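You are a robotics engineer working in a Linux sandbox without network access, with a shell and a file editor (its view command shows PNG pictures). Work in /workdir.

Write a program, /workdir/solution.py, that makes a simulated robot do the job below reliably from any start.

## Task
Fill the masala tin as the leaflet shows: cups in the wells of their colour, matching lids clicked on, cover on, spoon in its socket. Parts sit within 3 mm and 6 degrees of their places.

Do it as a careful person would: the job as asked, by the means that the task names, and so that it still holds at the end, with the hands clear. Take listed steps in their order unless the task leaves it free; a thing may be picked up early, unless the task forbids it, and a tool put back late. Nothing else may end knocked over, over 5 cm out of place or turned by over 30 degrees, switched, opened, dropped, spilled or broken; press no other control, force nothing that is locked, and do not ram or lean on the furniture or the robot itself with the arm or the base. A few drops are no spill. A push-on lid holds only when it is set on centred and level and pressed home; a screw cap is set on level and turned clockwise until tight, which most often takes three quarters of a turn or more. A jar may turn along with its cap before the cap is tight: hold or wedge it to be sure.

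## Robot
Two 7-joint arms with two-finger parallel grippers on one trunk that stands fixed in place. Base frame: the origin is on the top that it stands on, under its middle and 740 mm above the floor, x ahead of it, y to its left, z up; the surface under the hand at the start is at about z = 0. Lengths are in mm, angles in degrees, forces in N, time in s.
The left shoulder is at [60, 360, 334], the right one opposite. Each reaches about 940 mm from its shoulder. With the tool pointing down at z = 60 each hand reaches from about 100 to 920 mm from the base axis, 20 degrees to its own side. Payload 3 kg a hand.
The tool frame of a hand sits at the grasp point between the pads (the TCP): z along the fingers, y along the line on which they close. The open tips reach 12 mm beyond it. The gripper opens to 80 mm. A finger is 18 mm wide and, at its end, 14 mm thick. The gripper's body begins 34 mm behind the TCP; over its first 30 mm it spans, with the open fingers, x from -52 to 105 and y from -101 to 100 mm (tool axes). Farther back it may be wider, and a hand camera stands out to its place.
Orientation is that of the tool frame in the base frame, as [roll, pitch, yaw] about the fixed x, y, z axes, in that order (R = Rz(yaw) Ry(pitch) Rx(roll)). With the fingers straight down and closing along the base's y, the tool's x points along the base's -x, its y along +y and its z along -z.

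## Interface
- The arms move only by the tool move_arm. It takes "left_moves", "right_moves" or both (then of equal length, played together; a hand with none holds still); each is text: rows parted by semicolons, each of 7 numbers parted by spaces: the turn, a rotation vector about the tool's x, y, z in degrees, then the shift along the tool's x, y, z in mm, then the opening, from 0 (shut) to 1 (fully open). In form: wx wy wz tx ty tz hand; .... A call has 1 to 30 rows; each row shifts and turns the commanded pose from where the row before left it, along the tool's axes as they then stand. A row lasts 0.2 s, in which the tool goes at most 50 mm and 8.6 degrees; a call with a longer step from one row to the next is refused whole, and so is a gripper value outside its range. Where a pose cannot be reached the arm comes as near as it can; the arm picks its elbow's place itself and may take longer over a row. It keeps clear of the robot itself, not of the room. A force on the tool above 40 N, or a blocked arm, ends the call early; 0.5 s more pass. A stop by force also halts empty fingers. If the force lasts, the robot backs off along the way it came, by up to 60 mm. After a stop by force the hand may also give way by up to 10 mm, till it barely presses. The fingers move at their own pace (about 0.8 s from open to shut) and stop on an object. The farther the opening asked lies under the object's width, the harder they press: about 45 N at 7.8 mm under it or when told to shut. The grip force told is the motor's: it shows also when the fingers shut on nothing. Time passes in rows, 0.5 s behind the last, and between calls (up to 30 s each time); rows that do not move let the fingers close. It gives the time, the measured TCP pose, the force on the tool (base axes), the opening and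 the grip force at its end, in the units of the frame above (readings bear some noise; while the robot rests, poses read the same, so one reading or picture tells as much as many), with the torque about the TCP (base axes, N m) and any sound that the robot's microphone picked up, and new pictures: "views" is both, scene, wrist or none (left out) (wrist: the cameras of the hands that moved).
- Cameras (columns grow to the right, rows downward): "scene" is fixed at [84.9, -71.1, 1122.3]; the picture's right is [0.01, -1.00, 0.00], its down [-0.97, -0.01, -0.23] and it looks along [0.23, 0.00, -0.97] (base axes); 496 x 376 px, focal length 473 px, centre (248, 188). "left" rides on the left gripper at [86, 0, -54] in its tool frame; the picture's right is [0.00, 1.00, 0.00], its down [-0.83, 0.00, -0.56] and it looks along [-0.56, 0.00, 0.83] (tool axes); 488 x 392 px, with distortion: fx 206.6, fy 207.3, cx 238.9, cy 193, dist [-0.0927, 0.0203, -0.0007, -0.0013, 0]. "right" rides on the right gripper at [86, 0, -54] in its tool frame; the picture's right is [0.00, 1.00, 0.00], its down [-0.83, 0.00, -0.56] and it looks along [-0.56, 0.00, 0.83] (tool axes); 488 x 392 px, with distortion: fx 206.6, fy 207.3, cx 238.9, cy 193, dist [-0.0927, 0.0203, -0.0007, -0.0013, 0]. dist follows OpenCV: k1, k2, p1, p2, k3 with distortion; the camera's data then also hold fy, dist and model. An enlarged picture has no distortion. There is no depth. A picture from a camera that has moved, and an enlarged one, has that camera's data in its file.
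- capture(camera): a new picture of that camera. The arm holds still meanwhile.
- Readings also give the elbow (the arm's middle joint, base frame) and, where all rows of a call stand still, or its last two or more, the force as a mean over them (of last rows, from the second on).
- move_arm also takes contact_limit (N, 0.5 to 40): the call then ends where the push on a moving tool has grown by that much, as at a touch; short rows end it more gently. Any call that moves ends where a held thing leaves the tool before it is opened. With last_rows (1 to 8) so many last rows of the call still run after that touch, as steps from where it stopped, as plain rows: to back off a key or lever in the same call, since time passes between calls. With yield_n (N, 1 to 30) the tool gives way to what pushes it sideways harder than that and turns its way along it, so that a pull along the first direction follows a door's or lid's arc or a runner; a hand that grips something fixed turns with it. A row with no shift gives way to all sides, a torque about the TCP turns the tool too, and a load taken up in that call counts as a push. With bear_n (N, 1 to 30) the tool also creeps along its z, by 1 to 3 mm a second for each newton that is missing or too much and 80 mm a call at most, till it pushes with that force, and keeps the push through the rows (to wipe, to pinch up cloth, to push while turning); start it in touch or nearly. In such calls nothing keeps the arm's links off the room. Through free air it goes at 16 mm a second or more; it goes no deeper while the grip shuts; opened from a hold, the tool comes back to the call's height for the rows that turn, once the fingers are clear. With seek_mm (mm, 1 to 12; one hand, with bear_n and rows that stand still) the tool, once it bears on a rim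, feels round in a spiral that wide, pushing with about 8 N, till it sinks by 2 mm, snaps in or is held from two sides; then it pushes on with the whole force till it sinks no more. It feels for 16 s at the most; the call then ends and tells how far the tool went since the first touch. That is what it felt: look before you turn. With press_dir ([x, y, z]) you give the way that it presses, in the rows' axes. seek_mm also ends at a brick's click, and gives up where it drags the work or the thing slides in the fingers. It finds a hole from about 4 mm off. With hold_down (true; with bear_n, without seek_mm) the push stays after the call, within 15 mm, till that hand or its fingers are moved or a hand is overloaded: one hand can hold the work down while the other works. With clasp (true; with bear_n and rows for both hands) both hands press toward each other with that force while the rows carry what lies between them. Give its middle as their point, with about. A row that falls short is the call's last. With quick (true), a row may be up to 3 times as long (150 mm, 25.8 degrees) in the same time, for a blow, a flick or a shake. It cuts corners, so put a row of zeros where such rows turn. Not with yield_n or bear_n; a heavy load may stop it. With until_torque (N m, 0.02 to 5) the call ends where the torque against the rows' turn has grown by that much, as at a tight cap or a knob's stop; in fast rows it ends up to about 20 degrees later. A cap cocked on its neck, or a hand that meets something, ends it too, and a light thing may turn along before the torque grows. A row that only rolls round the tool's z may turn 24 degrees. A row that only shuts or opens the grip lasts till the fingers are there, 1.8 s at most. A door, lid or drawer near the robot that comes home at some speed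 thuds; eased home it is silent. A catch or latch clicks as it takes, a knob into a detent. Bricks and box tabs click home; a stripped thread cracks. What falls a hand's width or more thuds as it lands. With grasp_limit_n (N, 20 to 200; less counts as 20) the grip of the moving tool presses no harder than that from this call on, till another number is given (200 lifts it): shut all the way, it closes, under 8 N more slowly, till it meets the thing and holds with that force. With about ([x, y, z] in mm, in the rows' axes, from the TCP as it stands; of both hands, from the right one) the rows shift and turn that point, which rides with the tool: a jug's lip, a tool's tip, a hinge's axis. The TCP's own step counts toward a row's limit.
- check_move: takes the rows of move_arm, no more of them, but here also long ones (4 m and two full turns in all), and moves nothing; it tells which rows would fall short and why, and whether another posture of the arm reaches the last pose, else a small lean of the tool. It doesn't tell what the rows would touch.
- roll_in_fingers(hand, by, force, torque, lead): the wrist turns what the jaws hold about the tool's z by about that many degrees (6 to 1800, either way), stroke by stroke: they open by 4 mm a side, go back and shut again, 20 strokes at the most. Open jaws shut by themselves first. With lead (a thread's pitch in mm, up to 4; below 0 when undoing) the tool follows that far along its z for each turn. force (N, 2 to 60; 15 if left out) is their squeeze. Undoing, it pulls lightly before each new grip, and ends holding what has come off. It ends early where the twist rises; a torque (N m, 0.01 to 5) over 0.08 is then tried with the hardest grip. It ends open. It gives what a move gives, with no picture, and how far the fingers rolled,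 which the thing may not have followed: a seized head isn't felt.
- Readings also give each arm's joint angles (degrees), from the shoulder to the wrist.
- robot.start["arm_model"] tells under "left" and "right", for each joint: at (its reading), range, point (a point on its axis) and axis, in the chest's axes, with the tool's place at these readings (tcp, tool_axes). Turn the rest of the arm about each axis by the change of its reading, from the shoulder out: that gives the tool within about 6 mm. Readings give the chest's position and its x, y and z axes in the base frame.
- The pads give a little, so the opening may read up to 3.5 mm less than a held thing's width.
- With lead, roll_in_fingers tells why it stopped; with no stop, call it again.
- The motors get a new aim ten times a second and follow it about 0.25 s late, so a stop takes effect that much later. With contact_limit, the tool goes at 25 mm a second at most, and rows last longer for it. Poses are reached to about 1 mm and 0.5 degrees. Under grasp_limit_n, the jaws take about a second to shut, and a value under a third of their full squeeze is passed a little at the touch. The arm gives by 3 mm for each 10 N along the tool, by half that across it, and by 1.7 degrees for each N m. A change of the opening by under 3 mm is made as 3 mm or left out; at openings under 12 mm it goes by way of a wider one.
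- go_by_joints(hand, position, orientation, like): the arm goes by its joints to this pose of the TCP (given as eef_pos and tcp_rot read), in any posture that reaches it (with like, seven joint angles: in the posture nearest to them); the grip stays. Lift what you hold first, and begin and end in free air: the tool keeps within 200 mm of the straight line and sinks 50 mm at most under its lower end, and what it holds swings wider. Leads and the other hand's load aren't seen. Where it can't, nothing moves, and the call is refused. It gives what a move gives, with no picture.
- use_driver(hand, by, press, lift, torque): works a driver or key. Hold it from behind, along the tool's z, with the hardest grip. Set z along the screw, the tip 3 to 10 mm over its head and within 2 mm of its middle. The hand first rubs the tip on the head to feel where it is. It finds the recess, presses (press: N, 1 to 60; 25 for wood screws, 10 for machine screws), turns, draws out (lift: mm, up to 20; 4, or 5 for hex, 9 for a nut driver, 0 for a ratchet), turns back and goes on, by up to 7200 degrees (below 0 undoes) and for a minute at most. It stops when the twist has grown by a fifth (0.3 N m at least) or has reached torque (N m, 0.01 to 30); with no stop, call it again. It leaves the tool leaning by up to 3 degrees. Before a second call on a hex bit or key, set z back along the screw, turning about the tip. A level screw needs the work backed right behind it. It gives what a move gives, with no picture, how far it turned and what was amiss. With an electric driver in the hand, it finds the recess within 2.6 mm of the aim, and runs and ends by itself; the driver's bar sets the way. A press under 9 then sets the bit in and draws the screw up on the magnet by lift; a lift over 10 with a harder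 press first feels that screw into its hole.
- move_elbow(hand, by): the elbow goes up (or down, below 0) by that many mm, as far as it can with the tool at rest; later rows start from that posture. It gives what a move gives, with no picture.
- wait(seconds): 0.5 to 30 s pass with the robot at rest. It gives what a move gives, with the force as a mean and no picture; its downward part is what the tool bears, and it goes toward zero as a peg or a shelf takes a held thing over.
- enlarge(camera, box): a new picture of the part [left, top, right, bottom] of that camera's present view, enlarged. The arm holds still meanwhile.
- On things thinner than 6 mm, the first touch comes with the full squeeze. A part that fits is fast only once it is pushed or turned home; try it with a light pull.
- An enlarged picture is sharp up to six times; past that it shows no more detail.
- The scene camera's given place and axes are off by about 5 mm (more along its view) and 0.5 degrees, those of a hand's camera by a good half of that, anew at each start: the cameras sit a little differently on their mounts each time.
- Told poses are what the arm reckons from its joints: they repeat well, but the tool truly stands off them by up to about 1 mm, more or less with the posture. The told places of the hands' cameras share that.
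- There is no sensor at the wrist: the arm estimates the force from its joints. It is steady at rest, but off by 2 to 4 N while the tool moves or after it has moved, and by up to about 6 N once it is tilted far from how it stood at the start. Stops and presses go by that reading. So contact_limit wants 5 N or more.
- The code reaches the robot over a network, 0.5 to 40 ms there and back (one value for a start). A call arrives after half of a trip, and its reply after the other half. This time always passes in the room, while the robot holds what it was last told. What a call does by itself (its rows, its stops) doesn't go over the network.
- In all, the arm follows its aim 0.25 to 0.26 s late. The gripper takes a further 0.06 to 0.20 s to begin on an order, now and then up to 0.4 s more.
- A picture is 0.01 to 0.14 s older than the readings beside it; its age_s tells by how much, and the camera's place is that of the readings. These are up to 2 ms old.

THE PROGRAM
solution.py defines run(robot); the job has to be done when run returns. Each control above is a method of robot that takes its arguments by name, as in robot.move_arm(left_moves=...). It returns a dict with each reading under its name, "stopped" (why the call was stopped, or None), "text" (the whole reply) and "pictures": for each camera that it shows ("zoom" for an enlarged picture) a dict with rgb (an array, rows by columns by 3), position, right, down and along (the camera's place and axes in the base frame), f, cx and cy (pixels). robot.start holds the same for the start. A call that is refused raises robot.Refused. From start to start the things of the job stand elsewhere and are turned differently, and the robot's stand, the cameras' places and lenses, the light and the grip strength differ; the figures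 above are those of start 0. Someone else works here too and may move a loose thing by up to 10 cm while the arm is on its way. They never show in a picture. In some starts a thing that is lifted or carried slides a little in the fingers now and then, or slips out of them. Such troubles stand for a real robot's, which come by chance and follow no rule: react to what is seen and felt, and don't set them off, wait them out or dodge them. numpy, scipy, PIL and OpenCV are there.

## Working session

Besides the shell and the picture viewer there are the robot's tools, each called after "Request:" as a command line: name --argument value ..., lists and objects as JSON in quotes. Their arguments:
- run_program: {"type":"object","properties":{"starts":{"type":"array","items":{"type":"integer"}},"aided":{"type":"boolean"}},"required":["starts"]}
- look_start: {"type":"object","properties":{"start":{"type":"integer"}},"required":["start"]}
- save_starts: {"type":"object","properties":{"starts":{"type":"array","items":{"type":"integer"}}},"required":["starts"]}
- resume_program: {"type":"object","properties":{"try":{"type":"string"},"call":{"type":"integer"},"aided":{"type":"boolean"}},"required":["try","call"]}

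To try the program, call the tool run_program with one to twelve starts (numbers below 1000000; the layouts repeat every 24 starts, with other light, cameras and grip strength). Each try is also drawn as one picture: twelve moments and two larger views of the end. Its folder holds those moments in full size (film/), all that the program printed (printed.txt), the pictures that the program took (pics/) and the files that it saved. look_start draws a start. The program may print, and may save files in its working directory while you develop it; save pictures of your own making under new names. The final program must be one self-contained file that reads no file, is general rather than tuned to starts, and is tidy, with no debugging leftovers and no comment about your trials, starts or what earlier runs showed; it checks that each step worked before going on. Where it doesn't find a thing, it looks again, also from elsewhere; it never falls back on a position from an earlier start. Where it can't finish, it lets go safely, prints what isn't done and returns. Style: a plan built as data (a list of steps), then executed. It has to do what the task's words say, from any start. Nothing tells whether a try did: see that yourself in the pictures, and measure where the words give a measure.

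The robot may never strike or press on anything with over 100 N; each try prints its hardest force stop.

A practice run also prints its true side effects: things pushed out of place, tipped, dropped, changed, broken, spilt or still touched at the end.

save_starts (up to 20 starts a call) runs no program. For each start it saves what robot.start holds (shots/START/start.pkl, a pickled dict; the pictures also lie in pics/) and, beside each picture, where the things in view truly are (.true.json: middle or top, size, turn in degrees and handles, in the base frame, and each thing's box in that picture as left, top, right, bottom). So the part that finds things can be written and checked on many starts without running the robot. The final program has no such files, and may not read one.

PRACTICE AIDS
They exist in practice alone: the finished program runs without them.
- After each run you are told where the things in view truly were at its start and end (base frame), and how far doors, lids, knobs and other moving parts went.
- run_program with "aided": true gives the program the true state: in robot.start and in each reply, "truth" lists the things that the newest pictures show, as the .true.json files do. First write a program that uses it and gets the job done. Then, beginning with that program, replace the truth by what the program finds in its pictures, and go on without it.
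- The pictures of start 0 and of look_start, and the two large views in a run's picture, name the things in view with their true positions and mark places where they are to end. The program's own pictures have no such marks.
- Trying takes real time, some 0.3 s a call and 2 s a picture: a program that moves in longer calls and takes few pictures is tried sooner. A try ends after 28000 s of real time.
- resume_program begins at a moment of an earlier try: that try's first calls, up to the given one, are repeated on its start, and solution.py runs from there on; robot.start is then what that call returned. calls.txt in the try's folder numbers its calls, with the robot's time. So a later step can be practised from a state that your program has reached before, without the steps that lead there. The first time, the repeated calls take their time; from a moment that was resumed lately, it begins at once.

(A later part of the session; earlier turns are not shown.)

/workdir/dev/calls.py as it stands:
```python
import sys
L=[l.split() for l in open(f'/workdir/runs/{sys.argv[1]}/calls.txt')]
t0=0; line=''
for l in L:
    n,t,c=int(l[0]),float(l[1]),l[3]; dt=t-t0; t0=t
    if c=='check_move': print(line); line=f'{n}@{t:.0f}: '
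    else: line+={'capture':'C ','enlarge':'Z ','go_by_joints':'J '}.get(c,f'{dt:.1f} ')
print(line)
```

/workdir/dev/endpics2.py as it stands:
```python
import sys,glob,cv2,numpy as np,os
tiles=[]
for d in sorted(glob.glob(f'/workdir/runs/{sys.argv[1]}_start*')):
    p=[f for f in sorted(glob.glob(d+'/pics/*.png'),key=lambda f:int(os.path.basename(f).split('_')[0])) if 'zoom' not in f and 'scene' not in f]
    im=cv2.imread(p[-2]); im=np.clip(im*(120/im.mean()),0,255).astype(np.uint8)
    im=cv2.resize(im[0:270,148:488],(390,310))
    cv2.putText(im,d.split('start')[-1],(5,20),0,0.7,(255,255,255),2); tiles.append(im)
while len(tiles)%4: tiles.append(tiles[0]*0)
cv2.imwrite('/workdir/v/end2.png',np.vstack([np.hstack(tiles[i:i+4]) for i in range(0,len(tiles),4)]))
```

Request:
run_program --starts '[228,229,230,231,232,233,234,235,236,237,238,239]'

```text
start 228: the program ran to its end; ended at 721 s after 523 calls; force stops 0; side effects: none; picture: runs/063_start228/film.png
truly, at the start (base frame, mm): masala tin base middle [352.0, 41.0, 18.0], turned -90.0 degrees; masala cup middle [242.0, 456.0, 21.0], turned -26.0 degrees; turmeric cup middle [489.0, 250.0, 21.0], turned -69.0 degrees; chilli cup middle [390.0, 512.0, 21.0], turned -123.0 degrees; fennel cup middle [522.0, 165.0, 21.0], turned -159.0 degrees; mustard cup middle [524.0, 454.0, 21.0], turned -17.0 degrees; cumin cup middle [242.0, 336.0, 21.0], turned -134.0 degrees; coriander cup middle [490.0, 357.0, 21.0], turned 69.0 degrees; masala tin cover middle [496.0, -304.0, 43.0], turned 15.0 degrees; spice spoon middle [535.0, 40.0, 6.0], turned 177.0 degrees; masala lid middle [247.0, -198.0, 12.0], turned 57.0 degrees; turmeric lid middle [251.0, 220.0, 12.0], turned 24.0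 degrees; chilli lid middle [148.0, -67.0, 12.0], turned -33.0 degrees; fennel lid middle [142.0, -251.0, 12.0], turned -84.0 degrees; mustard lid middle [356.0, 313.0, 12.0], turned -121.0 degrees; cumin lid middle [163.0, -164.0, 12.0], turned 113.0 degrees
truly, at the end (base frame, mm): masala tin base middle [352.0, 41.0, 18.0], turned -90.0 degrees; masala cup middle [352.0, 55.0, 25.0], turned -71.0 degrees; turmeric cup middle [421.0, 57.0, 25.0], turned 5.0 degrees; chilli cup middle [386.0, -4.0, 25.0], turned -153.0 degrees; fennel cup middle [317.0, -4.0, 25.0], turned 171.0 degrees; mustard cup middle [283.0, 56.0, 25.0], turned 11.0 degrees; cumin cup middle [317.0, 114.0, 25.0], turned -118.0 degrees; coriander cup middle [385.0, 114.0, 25.0], turned 8.0 degrees; masala tin cover middle [352.0, 55.0, 59.0], turned 16.0 degrees; spice spoon middle [352.0, -77.0, 57.0], turned -90.0 degrees; masala lid middle [352.0, 55.0, 52.0], turned 57.0 degrees; turmeric lid middle [421.0, 57.0, 52.0], turned 23.0 degrees; chilli lid middle [386.0, -4.0, 52.0], turned -32.0 degrees; fennel lid middle [317.0, -4.0, 52.0], turned 6.0 degrees; mustard lid middle [283.0, 56.0, 52.0], turned -121.0 degrees; cumin lid middle [317.0, 114.0, 52.0], turned 112.0 degrees
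The masala tin is filled and closed.

start 229: the program ran to its end; ended at 986 s after 627 calls; force stops 0; side effects: none; picture: runs/063_start229/film.png
truly, at the start (base frame, mm): masala tin base middle [339.0, -109.0, 18.0], turned -90.0 degrees; masala cup middle [274.0, 203.0, 21.0], turned -110.0 degrees; turmeric cup middle [167.0, 177.0, 21.0], turned -65.0 degrees; chilli cup middle [555.0, 274.0, 21.0], turned -143.0 degrees; fennel cup middle [427.0, 68.0, 21.0], turned -117.0 degrees; mustard cup middle [522.0, 68.0, 21.0], turned -144.0 degrees; cumin cup middle [558.0, 189.0, 21.0], turned 137.0 degrees; coriander cup middle [343.0, 98.0, 21.0], turned -12.0 degrees; masala tin cover middle [330.0, -436.0, 43.0], turned -93.0 degrees; spice spoon middle [494.0, -60.0, 6.0], turned -174.0 degrees; masala lid middle [125.0, -30.0, 12.0], turned -1.0 degrees; turmeric lid middle [417.0, 206.0, 12.0], turned 131.0 degrees; chilli lid middle [96.0, 70.0, 12.0], turned -24.0 degrees; mustard lid middle [270.0, 375.0, 12.0], turned 99.0 degrees; cumin lid middle [120.0, -159.0, 12.0], turned -83.0 degrees; coriander lid middle [253.0, 73.0, 12.0], turned -126.0 degrees
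truly, at the end (base frame, mm): masala tin base middle [339.0, -110.0, 18.0], turned -90.0 degrees; masala cup middle [340.0, -94.0, 25.0], turned -110.0 degrees; turmeric cup middle [408.0, -94.0, 25.0], turned 20.0 degrees; chilli cup middle [374.0, -154.0, 25.0], turned -128.0 degrees; fennel cup middle [305.0, -154.0, 25.0], turned -132.0 degrees; mustard cup middle [271.0, -95.0, 25.0], turned -84.0 degrees; cumin cup middle [306.0, -36.0, 25.0], turned 158.0 degrees; coriander cup middle [373.0, -36.0, 25.0], turned -27.0 degrees; masala tin cover middle [340.0, -94.0, 59.0], turned -78.0 degrees; spice spoon middle [340.0, -226.0, 57.0], turned -90.0 degrees; masala lid middle [340.0, -94.0, 52.0], turned 0.0 degrees; turmeric lid middle [408.0, -94.0, 52.0], turned 136.0 degrees; chilli lid middle [374.0, -154.0, 52.0], turned -25.0 degrees; fennel lid middle [305.0, -154.0, 52.0], turned 27.0 degrees; mustard lid middle [271.0, -95.0, 52.0], turned 100.0 degrees; cumin lid middle [306.0, -36.0, 52.0], turned -85.0 degrees
fennel lid onto its cup: the fennel lid isn't where it was
mustard lid onto its cup: the mustard lid slipped
The masala tin is filled and closed.

start 230: the program ran to its end; ended at 934 s after 619 calls; force stops 0; side effects: none; picture: runs/063_start230/film.png
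truly, at the start (base frame, mm): masala tin base middle [350.0, 195.0, 18.0], turned -90.0 degrees; masala cup middle [358.0, 402.0, 21.0], turned 70.0 degrees; turmeric cup middle [575.0, 435.0, 21.0], turned -106.0 degrees; chilli cup middle [494.0, 451.0, 21.0], turned 54.0 degrees; fennel cup middle [260.0, 407.0, 21.0], turned 66.0 degrees; mustard cup middle [414.0, 474.0, 21.0], turned 178.0 degrees; cumin cup middle [171.0, 162.0, 21.0], turned 44.0 degrees; coriander cup middle [521.0, 342.0, 21.0], turned -117.0 degrees; masala tin cover middle [416.0, -112.0, 43.0], turned 117.0 degrees; spice spoon middle [521.0, 176.0, 6.0], turned -162.0 degrees; masala lid middle [176.0, 74.0, 12.0], turned 160.0 degrees; turmeric lid middle [177.0, 277.0, 12.0], turned -145.0 degrees; chilli lid middle [243.0, 651.0, 12.0], turned -138.0 degrees; fennel lid middle [120.0, -200.0, 12.0], turned 134.0 degrees; mustard lid middle [380.0, 581.0, 12.0], turned 86.0 degrees; cumin lid middle [151.0, -90.0, 12.0], turned -100.0 degrees
truly, at the end (base frame, mm): masala tin base middle [351.0, 196.0, 18.0], turned -90.0 degrees; masala cup middle [352.0, 209.0, 25.0], turned 70.0 degrees; turmeric cup middle [421.0, 210.0, 25.0], turned -47.0 degrees; chilli cup middle [385.0, 150.0, 25.0], turned 38.0 degrees; fennel cup middle [317.0, 151.0, 25.0], turned -9.0 degrees; mustard cup middle [282.0, 211.0, 25.0], turned -38.0 degrees; cumin cup middle [317.0, 270.0, 25.0], turned 102.0 degrees; coriander cup middle [387.0, 270.0, 25.0], turned -177.0 degrees; masala tin cover middle [351.0, 210.0, 59.0], turned 117.0 degrees; spice spoon middle [350.0, 78.0, 57.0], turned -90.0 degrees; masala lid middle [352.0, 209.0, 52.0], turned 162.0 degrees; turmeric lid middle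 [421.0, 210.0, 52.0], turned -109.0 degrees; chilli lid middle [385.0, 150.0, 52.0], turned -138.0 degrees; fennel lid middle [317.0, 151.0, 52.0], turned 134.0 degrees; mustard lid middle [282.0, 211.0, 52.0], turned 116.0 degrees; cumin lid middle [317.0, 270.0, 52.0], turned -131.0 degrees
The masala tin is filled and closed.

start 231: the program ran to its end; ended at 886 s after 576 calls; force stops 0; side effects: none; picture: runs/063_start231/film.png
truly, at the start (base frame, mm): masala tin base middle [344.0, -176.0, 18.0], turned -90.0 degrees; masala cup middle [413.0, 27.0, 21.0], turned 35.0 degrees; turmeric cup middle [519.0, -43.0, 21.0], turned -86.0 degrees; chilli cup middle [140.0, -64.0, 21.0], turned 69.0 degrees; fennel cup middle [473.0, 202.0, 21.0], turned -171.0 degrees; mustard cup middle [263.0, 40.0, 21.0], turned -162.0 degrees; cumin cup middle [206.0, 121.0, 21.0], turned 131.0 degrees; coriander cup middle [544.0, 31.0, 21.0], turned -98.0 degrees; masala tin cover middle [452.0, -533.0, 43.0], turned -104.0 degrees; spice spoon middle [515.0, -315.0, 6.0], turned -164.0 degrees; masala lid middle [220.0, -450.0, 12.0], turned 110.0 degrees; turmeric lid middle [291.0, 246.0, 12.0], turned 170.0 degrees; chilli lid middle [124.0, 208.0, 12.0], turned 60.0 degrees; fennel lid middle [167.0, -540.0, 12.0], turned 10.0 degrees; mustard lid middle [416.0, 288.0, 12.0], turned -178.0 degrees; cumin lid middle [179.0, -229.0, 12.0], turned 112.0 degrees
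truly, at the end (base frame, mm): masala tin base middle [344.0, -176.0, 18.0], turned -90.0 degrees; masala cup middle [344.0, -162.0, 25.0], turned 40.0 degrees; turmeric cup middle [414.0, -162.0, 25.0], turned -145.0 degrees; chilli cup middle [379.0, -222.0, 25.0], turned 114.0 degrees; fennel cup middle [311.0, -221.0, 25.0], turned 165.0 degrees; mustard cup middle [275.0, -162.0, 25.0], turned 147.0 degrees; cumin cup middle [311.0, -103.0, 25.0], turned 146.0 degrees; coriander cup middle [378.0, -102.0, 25.0], turned -128.0 degrees; masala tin cover middle [346.0, -162.0, 59.0], turned -104.0 degrees; spice spoon middle [344.0, -294.0, 57.0], turned -91.0 degrees; masala lid middle [344.0, -162.0, 52.0], turned 91.0 degrees; turmeric lid middle [414.0, -162.0, 52.0], turned 169.0 degrees; chilli lid middle [379.0, -222.0, 52.0], turned 60.0 degrees; fennel lid middle [311.0, -221.0, 52.0], turned 11.0 degrees; mustard lid middle [275.0, -162.0, 52.0], turned -161.0 degrees; cumin lid middle [311.0, -103.0, 52.0], turned 83.0 degrees
mustard lid onto its cup: the mustard lid wouldn't go home
The masala tin is filled and closed.

start 232: the program ran to its end; ended at 867 s after 588 calls; force stops 0; side effects: none; picture: runs/063_start232/film.png
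truly, at the start (base frame, mm): masala tin base middle [359.0, -147.0, 18.0], turned -90.0 degrees; masala cup middle [487.0, 113.0, 21.0], turned -20.0 degrees; turmeric cup middle [208.0, 60.0, 21.0], turned 151.0 degrees; chilli cup middle [614.0, 217.0, 21.0], turned -72.0 degrees; fennel cup middle [469.0, 225.0, 21.0], turned -171.0 degrees; mustard cup middle [551.0, 9.0, 21.0], turned 88.0 degrees; cumin cup middle [387.0, 64.0, 21.0], turned 152.0 degrees; coriander cup middle [376.0, 164.0, 21.0], turned 82.0 degrees; masala tin cover middle [525.0, -482.0, 43.0], turned 63.0 degrees; spice spoon middle [535.0, -151.0, 6.0], turned -155.0 degrees; masala lid middle [226.0, -374.0, 12.0], turned -92.0 degrees; turmeric lid middle [234.0, 364.0, 12.0], turned -81.0 degrees; chilli lid middle [59.0, 151.0, 12.0], turned -30.0 degrees; fennel lid middle [118.0, -244.0, 12.0], turned -68.0 degrees; mustard lid middle [254.0, 191.0, 12.0], turned 22.0 degrees; cumin lid middle [149.0, -74.0, 12.0], turned 179.0 degrees
truly, at the end (base frame, mm): masala tin base middle [359.0, -147.0, 18.0], turned -90.0 degrees; masala cup middle [358.0, -132.0, 25.0], turned -21.0 degrees; turmeric cup middle [427.0, -133.0, 25.0], turned -133.0 degrees; chilli cup middle [393.0, -191.0, 25.0], turned -57.0 degrees; fennel cup middle [324.0, -194.0, 25.0], turned 142.0 degrees; mustard cup middle [290.0, -133.0, 25.0], turned 163.0 degrees; cumin cup middle [323.0, -72.0, 25.0], turned 166.0 degrees; coriander cup middle [392.0, -74.0, 25.0], turned 51.0 degrees; masala tin cover middle [359.0, -132.0, 59.0], turned 59.0 degrees; spice spoon middle [360.0, -264.0, 57.0], turned -90.0 degrees; masala lid middle [358.0, -132.0, 52.0], turned -106.0 degrees; turmeric lid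 middle [427.0, -133.0, 52.0], turned -81.0 degrees; chilli lid middle [393.0, -191.0, 52.0], turned -45.0 degrees; fennel lid middle [324.0, -194.0, 52.0], turned -53.0 degrees; mustard lid middle [290.0, -133.0, 52.0], turned 23.0 degrees; cumin lid middle [323.0, -72.0, 52.0], turned 180.0 degrees
fennel cup into its well: the fennel cup slipped
cumin cup into its well: the cumin cup slipped
The masala tin is filled and closed.

start 233: the program ran to its end; ended at 708 s after 524 calls; force stops 0; side effects: none; picture: runs/063_start233/film.png
truly, at the start (base frame, mm): masala tin base middle [366.0, 84.0, 18.0], turned -87.0 degrees; masala cup middle [403.0, 377.0, 21.0], turned -37.0 degrees; turmeric cup middle [226.0, 278.0, 21.0], turned 104.0 degrees; chilli cup middle [223.0, 506.0, 21.0], turned -166.0 degrees; fennel cup middle [431.0, 283.0, 21.0], turned 14.0 degrees; mustard cup middle [558.0, 229.0, 21.0], turned -131.0 degrees; cumin cup middle [544.0, 308.0, 21.0], turned 172.0 degrees; coriander cup middle [308.0, 388.0, 21.0], turned -63.0 degrees; masala tin cover middle [442.0, -250.0, 43.0], turned 7.0 degrees; spice spoon middle [539.0, 112.0, 6.0], turned -134.0 degrees; masala lid middle [184.0, -19.0, 12.0], turned -171.0 degrees; turmeric lid middle [528.0, 426.0, 12.0], turned -130.0 degrees; chilli lid middle [433.0, 453.0, 12.0], turned -92.0 degrees; fennel lid middle [248.0, -99.0, 12.0], turned -109.0 degrees; mustard lid middle [443.0, 548.0, 12.0], turned -74.0 degrees; cumin lid middle [161.0, -251.0, 12.0], turned 80.0 degrees
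truly, at the end (base frame, mm): masala tin base middle [366.0, 84.0, 18.0], turned -88.0 degrees; masala cup middle [367.0, 98.0, 25.0], turned -34.0 degrees; turmeric cup middle [434.0, 101.0, 25.0], turned -178.0 degrees; chilli cup middle [403.0, 40.0, 25.0], turned 166.0 degrees; fennel cup middle [334.0, 38.0, 25.0], turned -29.0 degrees; mustard cup middle [298.0, 96.0, 25.0], turned -68.0 degrees; cumin cup middle [329.0, 158.0, 25.0], turned 174.0 degrees; coriander cup middle [397.0, 160.0, 25.0], turned 0.0 degrees; masala tin cover middle [366.0, 100.0, 59.0], turned 10.0 degrees; spice spoon middle [371.0, -32.0, 57.0], turned -89.0 degrees; masala lid middle [367.0, 98.0, 52.0], turned -169.0 degrees; turmeric lid middle [434.0, 101.0, 52.0], turned -128.0 degrees; chilli lid middle [403.0, 40.0, 52.0], turned -90.0 degrees; fennel lid middle [334.0, 38.0, 52.0], turned -107.0 degrees; mustard lid middle [298.0, 96.0, 52.0], turned -71.0 degrees; cumin lid middle [329.0, 158.0, 52.0], turned 52.0 degrees
The masala tin is filled and closed.

start 234: the program ran to its end; ended at 684 s after 498 calls; force stops 0; side effects: none; picture: runs/063_start234/film.png
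truly, at the start (base frame, mm): masala tin base middle [359.0, -141.0, 18.0], turned -90.0 degrees; masala cup middle [368.0, 160.0, 21.0], turned 103.0 degrees; turmeric cup middle [511.0, 97.0, 21.0], turned 42.0 degrees; chilli cup middle [276.0, 255.0, 21.0], turned -108.0 degrees; fennel cup middle [298.0, 73.0, 21.0], turned 72.0 degrees; mustard cup middle [174.0, 206.0, 21.0], turned -60.0 degrees; cumin cup middle [365.0, 351.0, 21.0], turned -75.0 degrees; coriander cup middle [603.0, 220.0, 21.0], turned -136.0 degrees; masala tin cover middle [492.0, -439.0, 43.0], turned -89.0 degrees; spice spoon middle [533.0, -102.0, 6.0], turned 167.0 degrees; masala lid middle [247.0, -471.0, 12.0], turned 102.0 degrees; turmeric lid middle [286.0, 177.0, 12.0], turned -169.0 degrees; chilli lid middle [195.0, 111.0, 12.0], turned -35.0 degrees; fennel lid middle [80.0, -109.0, 12.0], turned 28.0 degrees; mustard lid middle [472.0, 238.0, 12.0], turned -85.0 degrees; cumin lid middle [179.0, -251.0, 12.0], turned 1.0 degrees
truly, at the end (base frame, mm): masala tin base middle [359.0, -141.0, 18.0], turned -90.0 degrees; masala cup middle [360.0, -127.0, 25.0], turned 102.0 degrees; turmeric cup middle [428.0, -127.0, 25.0], turned 132.0 degrees; chilli cup middle [394.0, -185.0, 25.0], turned -109.0 degrees; fennel cup middle [325.0, -186.0, 25.0], turned 57.0 degrees; mustard cup middle [291.0, -125.0, 25.0], turned -14.0 degrees; cumin cup middle [326.0, -67.0, 25.0], turned -45.0 degrees; coriander cup middle [394.0, -67.0, 25.0], turned 178.0 degrees; masala tin cover middle [360.0, -127.0, 59.0], turned -89.0 degrees; spice spoon middle [359.0, -258.0, 57.0], turned -90.0 degrees; masala lid middle [360.0, -127.0, 52.0], turned 72.0 degrees; turmeric lid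 middle [428.0, -127.0, 52.0], turned -169.0 degrees; chilli lid middle [394.0, -185.0, 52.0], turned -36.0 degrees; fennel lid middle [325.0, -186.0, 52.0], turned 27.0 degrees; mustard lid middle [291.0, -125.0, 52.0], turned -86.0 degrees; cumin lid middle [326.0, -67.0, 52.0], turned 16.0 degrees
The masala tin is filled and closed.

start 235: the program ran to its end; ended at 877 s after 596 calls; force stops 0; side effects: none; picture: runs/063_start235/film.png
truly, at the start (base frame, mm): masala tin base middle [341.0, 18.0, 18.0], turned -92.0 degrees; masala cup middle [425.0, 302.0, 21.0], turned -148.0 degrees; turmeric cup middle [119.0, 26.0, 21.0], turned 34.0 degrees; chilli cup middle [308.0, 375.0, 21.0], turned -70.0 degrees; fennel cup middle [346.0, 505.0, 21.0], turned -116.0 degrees; mustard cup middle [649.0, 308.0, 21.0], turned 6.0 degrees; cumin cup middle [343.0, 245.0, 21.0], turned -117.0 degrees; coriander cup middle [549.0, 326.0, 21.0], turned -173.0 degrees; masala tin cover middle [462.0, -287.0, 43.0], turned -171.0 degrees; spice spoon middle [518.0, 43.0, 6.0], turned -139.0 degrees; masala lid middle [288.0, -177.0, 12.0], turned 89.0 degrees; turmeric lid middle [521.0, 248.0, 12.0], turned -165.0 degrees; chilli lid middle [155.0, 196.0, 12.0], turned -43.0 degrees; fennel lid middle [165.0, -225.0, 12.0], turned -180.0 degrees; mustard lid middle [433.0, 408.0, 12.0], turned -148.0 degrees; cumin lid middle [242.0, -356.0, 12.0], turned 40.0 degrees
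truly, at the end (base frame, mm): masala tin base middle [341.0, 18.0, 18.0], turned -92.0 degrees; masala cup middle [342.0, 32.0, 25.0], turned -110.0 degrees; turmeric cup middle [410.0, 29.0, 25.0], turned -13.0 degrees; chilli cup middle [374.0, -28.0, 25.0], turned -72.0 degrees; fennel cup middle [304.0, -26.0, 25.0], turned 152.0 degrees; mustard cup middle [273.0, 36.0, 25.0], turned 64.0 degrees; cumin cup middle [310.0, 94.0, 25.0], turned -89.0 degrees; coriander cup middle [379.0, 91.0, 25.0], turned 125.0 degrees; masala tin cover middle [342.0, 33.0, 59.0], turned -173.0 degrees; spice spoon middle [336.0, -99.0, 57.0], turned -92.0 degrees; masala lid middle [342.0, 32.0, 52.0], turned 91.0 degrees; turmeric lid middle [410.0, 29.0, 52.0], turned -166.0 degrees; chilli lid middle [374.0, -28.0, 52.0], turned -78.0 degrees; fennel lid middle [304.0, -26.0, 52.0], turned 148.0 degrees; mustard lid middle [273.0, 36.0, 52.0], turned -151.0 degrees; cumin lid middle [310.0, 94.0, 52.0], turned 37.0 degrees
The masala tin is filled and closed.

start 236: the program ran to its end; ended at 638 s after 474 calls; force stops 0; side effects: none; picture: runs/063_start236/film.png
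truly, at the start (base frame, mm): masala tin base middle [370.0, -96.0, 18.0], turned -92.0 degrees; masala cup middle [535.0, 82.0, 21.0], turned -176.0 degrees; turmeric cup middle [43.0, 234.0, 21.0], turned 156.0 degrees; chilli cup middle [374.0, 338.0, 21.0], turned 109.0 degrees; fennel cup middle [201.0, 213.0, 21.0], turned -69.0 degrees; mustard cup middle [421.0, 182.0, 21.0], turned -46.0 degrees; cumin cup middle [533.0, 354.0, 21.0], turned 18.0 degrees; coriander cup middle [425.0, 92.0, 21.0], turned 116.0 degrees; masala tin cover middle [444.0, -492.0, 43.0], turned -119.0 degrees; spice spoon middle [549.0, -43.0, 6.0], turned 169.0 degrees; masala lid middle [433.0, -280.0, 12.0], turned -97.0 degrees; turmeric lid middle [292.0, 208.0, 12.0], turned -126.0 degrees; chilli lid middle [167.0, -27.0, 12.0], turned -107.0 degrees; fennel lid middle [206.0, -298.0, 12.0], turned -77.0 degrees; mustard lid middle [183.0, 114.0, 12.0], turned 113.0 degrees; cumin lid middle [135.0, -162.0, 12.0], turned 93.0 degrees
truly, at the end (base frame, mm): masala tin base middle [369.0, -96.0, 18.0], turned -92.0 degrees; masala cup middle [371.0, -81.0, 25.0], turned -179.0 degrees; turmeric cup middle [438.0, -84.0, 25.0], turned 79.0 degrees; chilli cup middle [403.0, -141.0, 25.0], turned 138.0 degrees; fennel cup middle [333.0, -139.0, 25.0], turned -101.0 degrees; mustard cup middle [302.0, -78.0, 25.0], turned 26.0 degrees; cumin cup middle [338.0, -21.0, 25.0], turned 17.0 degrees; coriander cup middle [405.0, -24.0, 25.0], turned 85.0 degrees; masala tin cover middle [370.0, -82.0, 59.0], turned -127.0 degrees; spice spoon middle [365.0, -213.0, 57.0], turned -93.0 degrees; masala lid middle [371.0, -81.0, 52.0], turned -98.0 degrees; turmeric lid middle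 [438.0, -84.0, 52.0], turned -127.0 degrees; chilli lid middle [403.0, -141.0, 52.0], turned -108.0 degrees; fennel lid middle [333.0, -139.0, 52.0], turned -64.0 degrees; mustard lid middle [302.0, -78.0, 52.0], turned 111.0 degrees; cumin lid middle [338.0, -21.0, 52.0], turned 90.0 degrees
The masala tin is filled and closed.

start 237: the program ran to its end; ended at 872 s after 594 calls; force stops 0; side effects: none; picture: runs/063_start237/film.png
truly, at the start (base frame, mm): masala tin base middle [337.0, -54.0, 18.0], turned -95.0 degrees; masala cup middle [460.0, 402.0, 21.0], turned 113.0 degrees; turmeric cup middle [263.0, 198.0, 21.0], turned 15.0 degrees; chilli cup middle [510.0, 199.0, 21.0], turned 81.0 degrees; fennel cup middle [377.0, 267.0, 21.0], turned -139.0 degrees; mustard cup middle [49.0, 150.0, 21.0], turned -50.0 degrees; cumin cup middle [488.0, -249.0, 21.0], turned 34.0 degrees; coriander cup middle [508.0, 114.0, 21.0], turned 167.0 degrees; masala tin cover middle [474.0, -429.0, 43.0], turned -81.0 degrees; spice spoon middle [555.0, -10.0, 6.0], turned -155.0 degrees; masala lid middle [295.0, -257.0, 12.0], turned -2.0 degrees; turmeric lid middle [248.0, 385.0, 12.0], turned -98.0 degrees; chilli lid middle [143.0, 238.0, 12.0], turned -35.0 degrees; fennel lid middle [140.0, -246.0, 12.0], turned 124.0 degrees; mustard lid middle [295.0, 306.0, 12.0], turned -71.0 degrees; cumin lid middle [146.0, -78.0, 12.0], turned 26.0 degrees
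truly, at the end (base frame, mm): masala tin base middle [338.0, -54.0, 18.0], turned -95.0 degrees; masala cup middle [339.0, -40.0, 25.0], turned 108.0 degrees; turmeric cup middle [407.0, -46.0, 25.0], turned 85.0 degrees; chilli cup middle [369.0, -102.0, 25.0], turned 91.0 degrees; fennel cup middle [300.0, -95.0, 25.0], turned -174.0 degrees; mustard cup middle [269.0, -33.0, 25.0], turned -10.0 degrees; cumin cup middle [311.0, 23.0, 25.0], turned 28.0 degrees; coriander cup middle [379.0, 16.0, 25.0], turned 133.0 degrees; masala tin cover middle [340.0, -40.0, 59.0], turned -85.0 degrees; spice spoon middle [327.0, -170.0, 57.0], turned -95.0 degrees; masala lid middle [339.0, -40.0, 52.0], turned -19.0 degrees; turmeric lid middle [407.0, -46.0, 52.0], turned -115.0 degrees; chilli lid middle [369.0, -102.0, 52.0], turned -40.0 degrees; fennel lid middle [300.0, -95.0, 52.0], turned 104.0 degrees; mustard lid middle [269.0, -33.0, 52.0], turned -72.0 degrees; cumin lid middle [311.0, 23.0, 52.0], turned 21.0 degrees
masala lid onto its cup: the masala lid slipped
mustard lid onto its cup: the mustard lid isn't where it was
The masala tin is filled and closed.

start 238: the program ran to its end; ended at 1169 s after 654 calls; force stops 0; side effects: none; picture: runs/063_start238/film.png
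truly, at the start (base frame, mm): masala tin base middle [343.0, -175.0, 18.0], turned -91.0 degrees; masala cup middle [307.0, 288.0, 21.0], turned -64.0 degrees; turmeric cup middle [571.0, 173.0, 21.0], turned 155.0 degrees; chilli cup middle [121.0, 27.0, 21.0], turned 119.0 degrees; fennel cup middle [456.0, 64.0, 21.0], turned -30.0 degrees; mustard cup middle [88.0, 222.0, 21.0], turned 178.0 degrees; cumin cup middle [503.0, -42.0, 21.0], turned -8.0 degrees; coriander cup middle [359.0, 47.0, 21.0], turned 53.0 degrees; masala tin cover middle [428.0, -493.0, 43.0], turned -15.0 degrees; spice spoon middle [550.0, -167.0, 6.0], turned -138.0 degrees; masala lid middle [224.0, -435.0, 12.0], turned 152.0 degrees; turmeric lid middle [169.0, -161.0, 12.0], turned 70.0 degrees; chilli lid middle [348.0, 166.0, 12.0], turned -19.0 degrees; fennel lid middle [173.0, -277.0, 12.0], turned 155.0 degrees; mustard lid middle [418.0, 268.0, 12.0], turned 130.0 degrees; cumin lid middle [150.0, -642.0, 12.0], turned 123.0 degrees
truly, at the end (base frame, mm): masala tin base middle [343.0, -175.0, 18.0], turned -91.0 degrees; masala cup middle [344.0, -161.0, 25.0], turned 84.0 degrees; turmeric cup middle [412.0, -162.0, 25.0], turned -131.0 degrees; chilli cup middle [378.0, -221.0, 25.0], turned -168.0 degrees; fennel cup middle [307.0, -219.0, 25.0], turned -61.0 degrees; mustard cup middle [54.0, 178.0, 25.0], turned 143.0 degrees; cumin cup middle [310.0, -101.0, 25.0], turned 50.0 degrees; coriander cup middle [379.0, -103.0, 25.0], turned 37.0 degrees; masala tin cover middle [428.0, -493.0, 43.0], turned -15.0 degrees; spice spoon middle [550.0, -167.0, 6.0], turned -138.0 degrees; masala lid middle [224.0, -435.0, 12.0], turned 152.0 degrees; turmeric lid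 middle [169.0, -161.0, 12.0], turned 70.0 degrees; chilli lid middle [348.0, 166.0, 12.0], turned -19.0 degrees; fennel lid middle [173.0, -277.0, 12.0], turned 155.0 degrees; mustard lid middle [418.0, 268.0, 12.0], turned 130.0 degrees; cumin lid middle [150.0, -642.0, 12.0], turned 123.0 degrees
mustard cup into its well: the mustard cup slipped
mustard cup into its well: not found: mustard cup
mustard cup into its well: not found: mustard cup
mustard cup into its well: not found: mustard cup
mustard cup into its well: not found: mustard cup
mustard cup into its well: not found: mustard cup
mustard cup into its well: not found: mustard cup
mustard cup into its well: not found: mustard cup
mustard cup into its well: not found: mustard cup
mustard cup into its well: not found: mustard cup
Not done: mustard cup into its well; fennel lid onto its cup; chilli lid onto its cup; turmeric lid onto its cup; masala lid onto its cup; coriander lid onto its cup; cumin lid onto its cup; mustard lid onto its cup; cover onto the tin; spoon into its socket; spoon facing as shown; hands clear

start 239: the program ran to its end; ended at 1630 s after 836 calls; force stops 0; side effects: none; picture: runs/063_start239/film.png
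truly, at the start (base frame, mm): masala tin base middle [370.0, -226.0, 18.0], turned -89.0 degrees; masala cup middle [553.0, -80.0, 21.0], turned 22.0 degrees; turmeric cup middle [566.0, 62.0, 21.0], turned -79.0 degrees; chilli cup middle [129.0, 193.0, 21.0], turned 116.0 degrees; fennel cup middle [330.0, -33.0, 21.0], turned -78.0 degrees; mustard cup middle [435.0, -10.0, 21.0], turned 84.0 degrees; cumin cup middle [445.0, 286.0, 21.0], turned -84.0 degrees; coriander cup middle [445.0, 81.0, 21.0], turned 81.0 degrees; masala tin cover middle [479.0, -579.0, 43.0], turned -174.0 degrees; spice spoon middle [532.0, -291.0, 6.0], turned -143.0 degrees; masala lid middle [179.0, -324.0, 12.0], turned -55.0 degrees; turmeric lid middle [279.0, 111.0, 12.0], turned -102.0 degrees; chilli lid middle [180.0, 0.0, 12.0], turned -58.0 degrees; fennel lid middle [273.0, -525.0, 12.0], turned 134.0 degrees; mustard lid middle [449.0, 164.0, 12.0], turned -99.0 degrees; cumin lid middle [270.0, -431.0, 12.0], turned -72.0 degrees
truly, at the end (base frame, mm): masala tin base middle [370.0, -226.0, 18.0], turned -89.0 degrees; masala cup middle [370.0, -212.0, 25.0], turned 24.0 degrees; turmeric cup middle [439.0, -210.0, 25.0], turned -168.0 degrees; chilli cup middle [405.0, -271.0, 25.0], turned -107.0 degrees; fennel cup middle [337.0, -273.0, 25.0], turned -78.0 degrees; mustard cup middle [301.0, -212.0, 25.0], turned -6.0 degrees; cumin cup middle [334.0, -152.0, 25.0], turned -68.0 degrees; coriander cup middle [404.0, -152.0, 25.0], turned 52.0 degrees; masala tin cover middle [370.0, -211.0, 59.0], turned -173.0 degrees; spice spoon middle [373.0, -344.0, 57.0], turned -86.0 degrees; masala lid middle [370.0, -212.0, 52.0], turned -57.0 degrees; turmeric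 lid middle [439.0, -210.0, 52.0], turned -101.0 degrees; chilli lid middle [405.0, -271.0, 52.0], turned -57.0 degrees; fennel lid middle [337.0, -273.0, 52.0], turned 148.0 degrees; mustard lid middle [301.0, -212.0, 52.0], turned -98.0 degrees; cumin lid middle [334.0, -152.0, 52.0], turned -84.0 degrees
chilli cup into its well: the chilli cup slipped
chilli cup into its well: the chilli cup isn't where it was
chilli cup into its well: the chilli cup isn't where it was
chilli cup into its well: not where it was: chilli cup
chilli cup into its well: the chilli cup isn't where it was
chilli cup into its well: the chilli cup isn't where it was
chilli cup into its well: the chilli cup isn't where it was
chilli cup into its well: the chilli cup slipped
cover onto the tin: not where it was: cover
The masala tin is filled and closed.
```

```bash
cd /workdir; cmp solution.py dev/solution_063.py && echo same; python3 dev/endpics2.py 063; python3 dev/calls.py 063_start238 | tail -3 | cut -c1-900; ls runs/063_start238/film
```

```text
same
131@202: 0.7 2.4 C 1.8 1.4 1.2 1.3 C Z 1.2 2.5 0.8 1.7 1.4 1.3 C J J 0.7 J C Z 
154@228: 0.7 2.4 C 1.8 1.4 1.2 2.1 C Z 1.2 2.5 0.7 1.8 0.9 1.3 C J 0.7 J J C Z 
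177@258: 0.7 3.3 C 1.8 1.4 1.2 1.1 1.1 1.4 J C J C J C J J C J C J C J J C J C J C J C J J C J C J C J C J J C J C J C J C J J C J C J C J C J C J J C J C J C J J C J C J C J J C J C J C J C J J C J C J C J C J J C J C J C J C J J C J C J C J C J C J J C J C J C J J C J C J C J J C J C J C J C J J C J C J C J C J J C J C J C J C J J C J C J C J C J C J J C J C J C J J C J C J C J J C J C J C J C J J C J C J C J C J J C J C J C J C J J C J C J C J C J C J J C J C J C J J C J C J C J J C J C J C J C J J C J C J C J C J J C J C J C J C J J C J C J C J C J C J J C J C J C J J C J C J C J J C J C J C J C J J C J C J C J C J J C J C J C J C J J C J C J C J C J C J J C J C J C J J C J C J C J J C J C J C J C J J C J C J C J C J J C J C J C J C J J C J C J C J C J C J J C J C J C J J C J C J C J J C J C J C J C J J C J C J C J C J J C J C J C J C J J C J C J C J C J C J J C J C J C J J C J C J C
00_0s.png
01_46s.png
02_100s.png
03_144s.png
04_203s.png
05_284s.png
06_362s.png
07_507s.png
08_698s.png
09_866s.png
10_1014s.png
11_1169s.png
```

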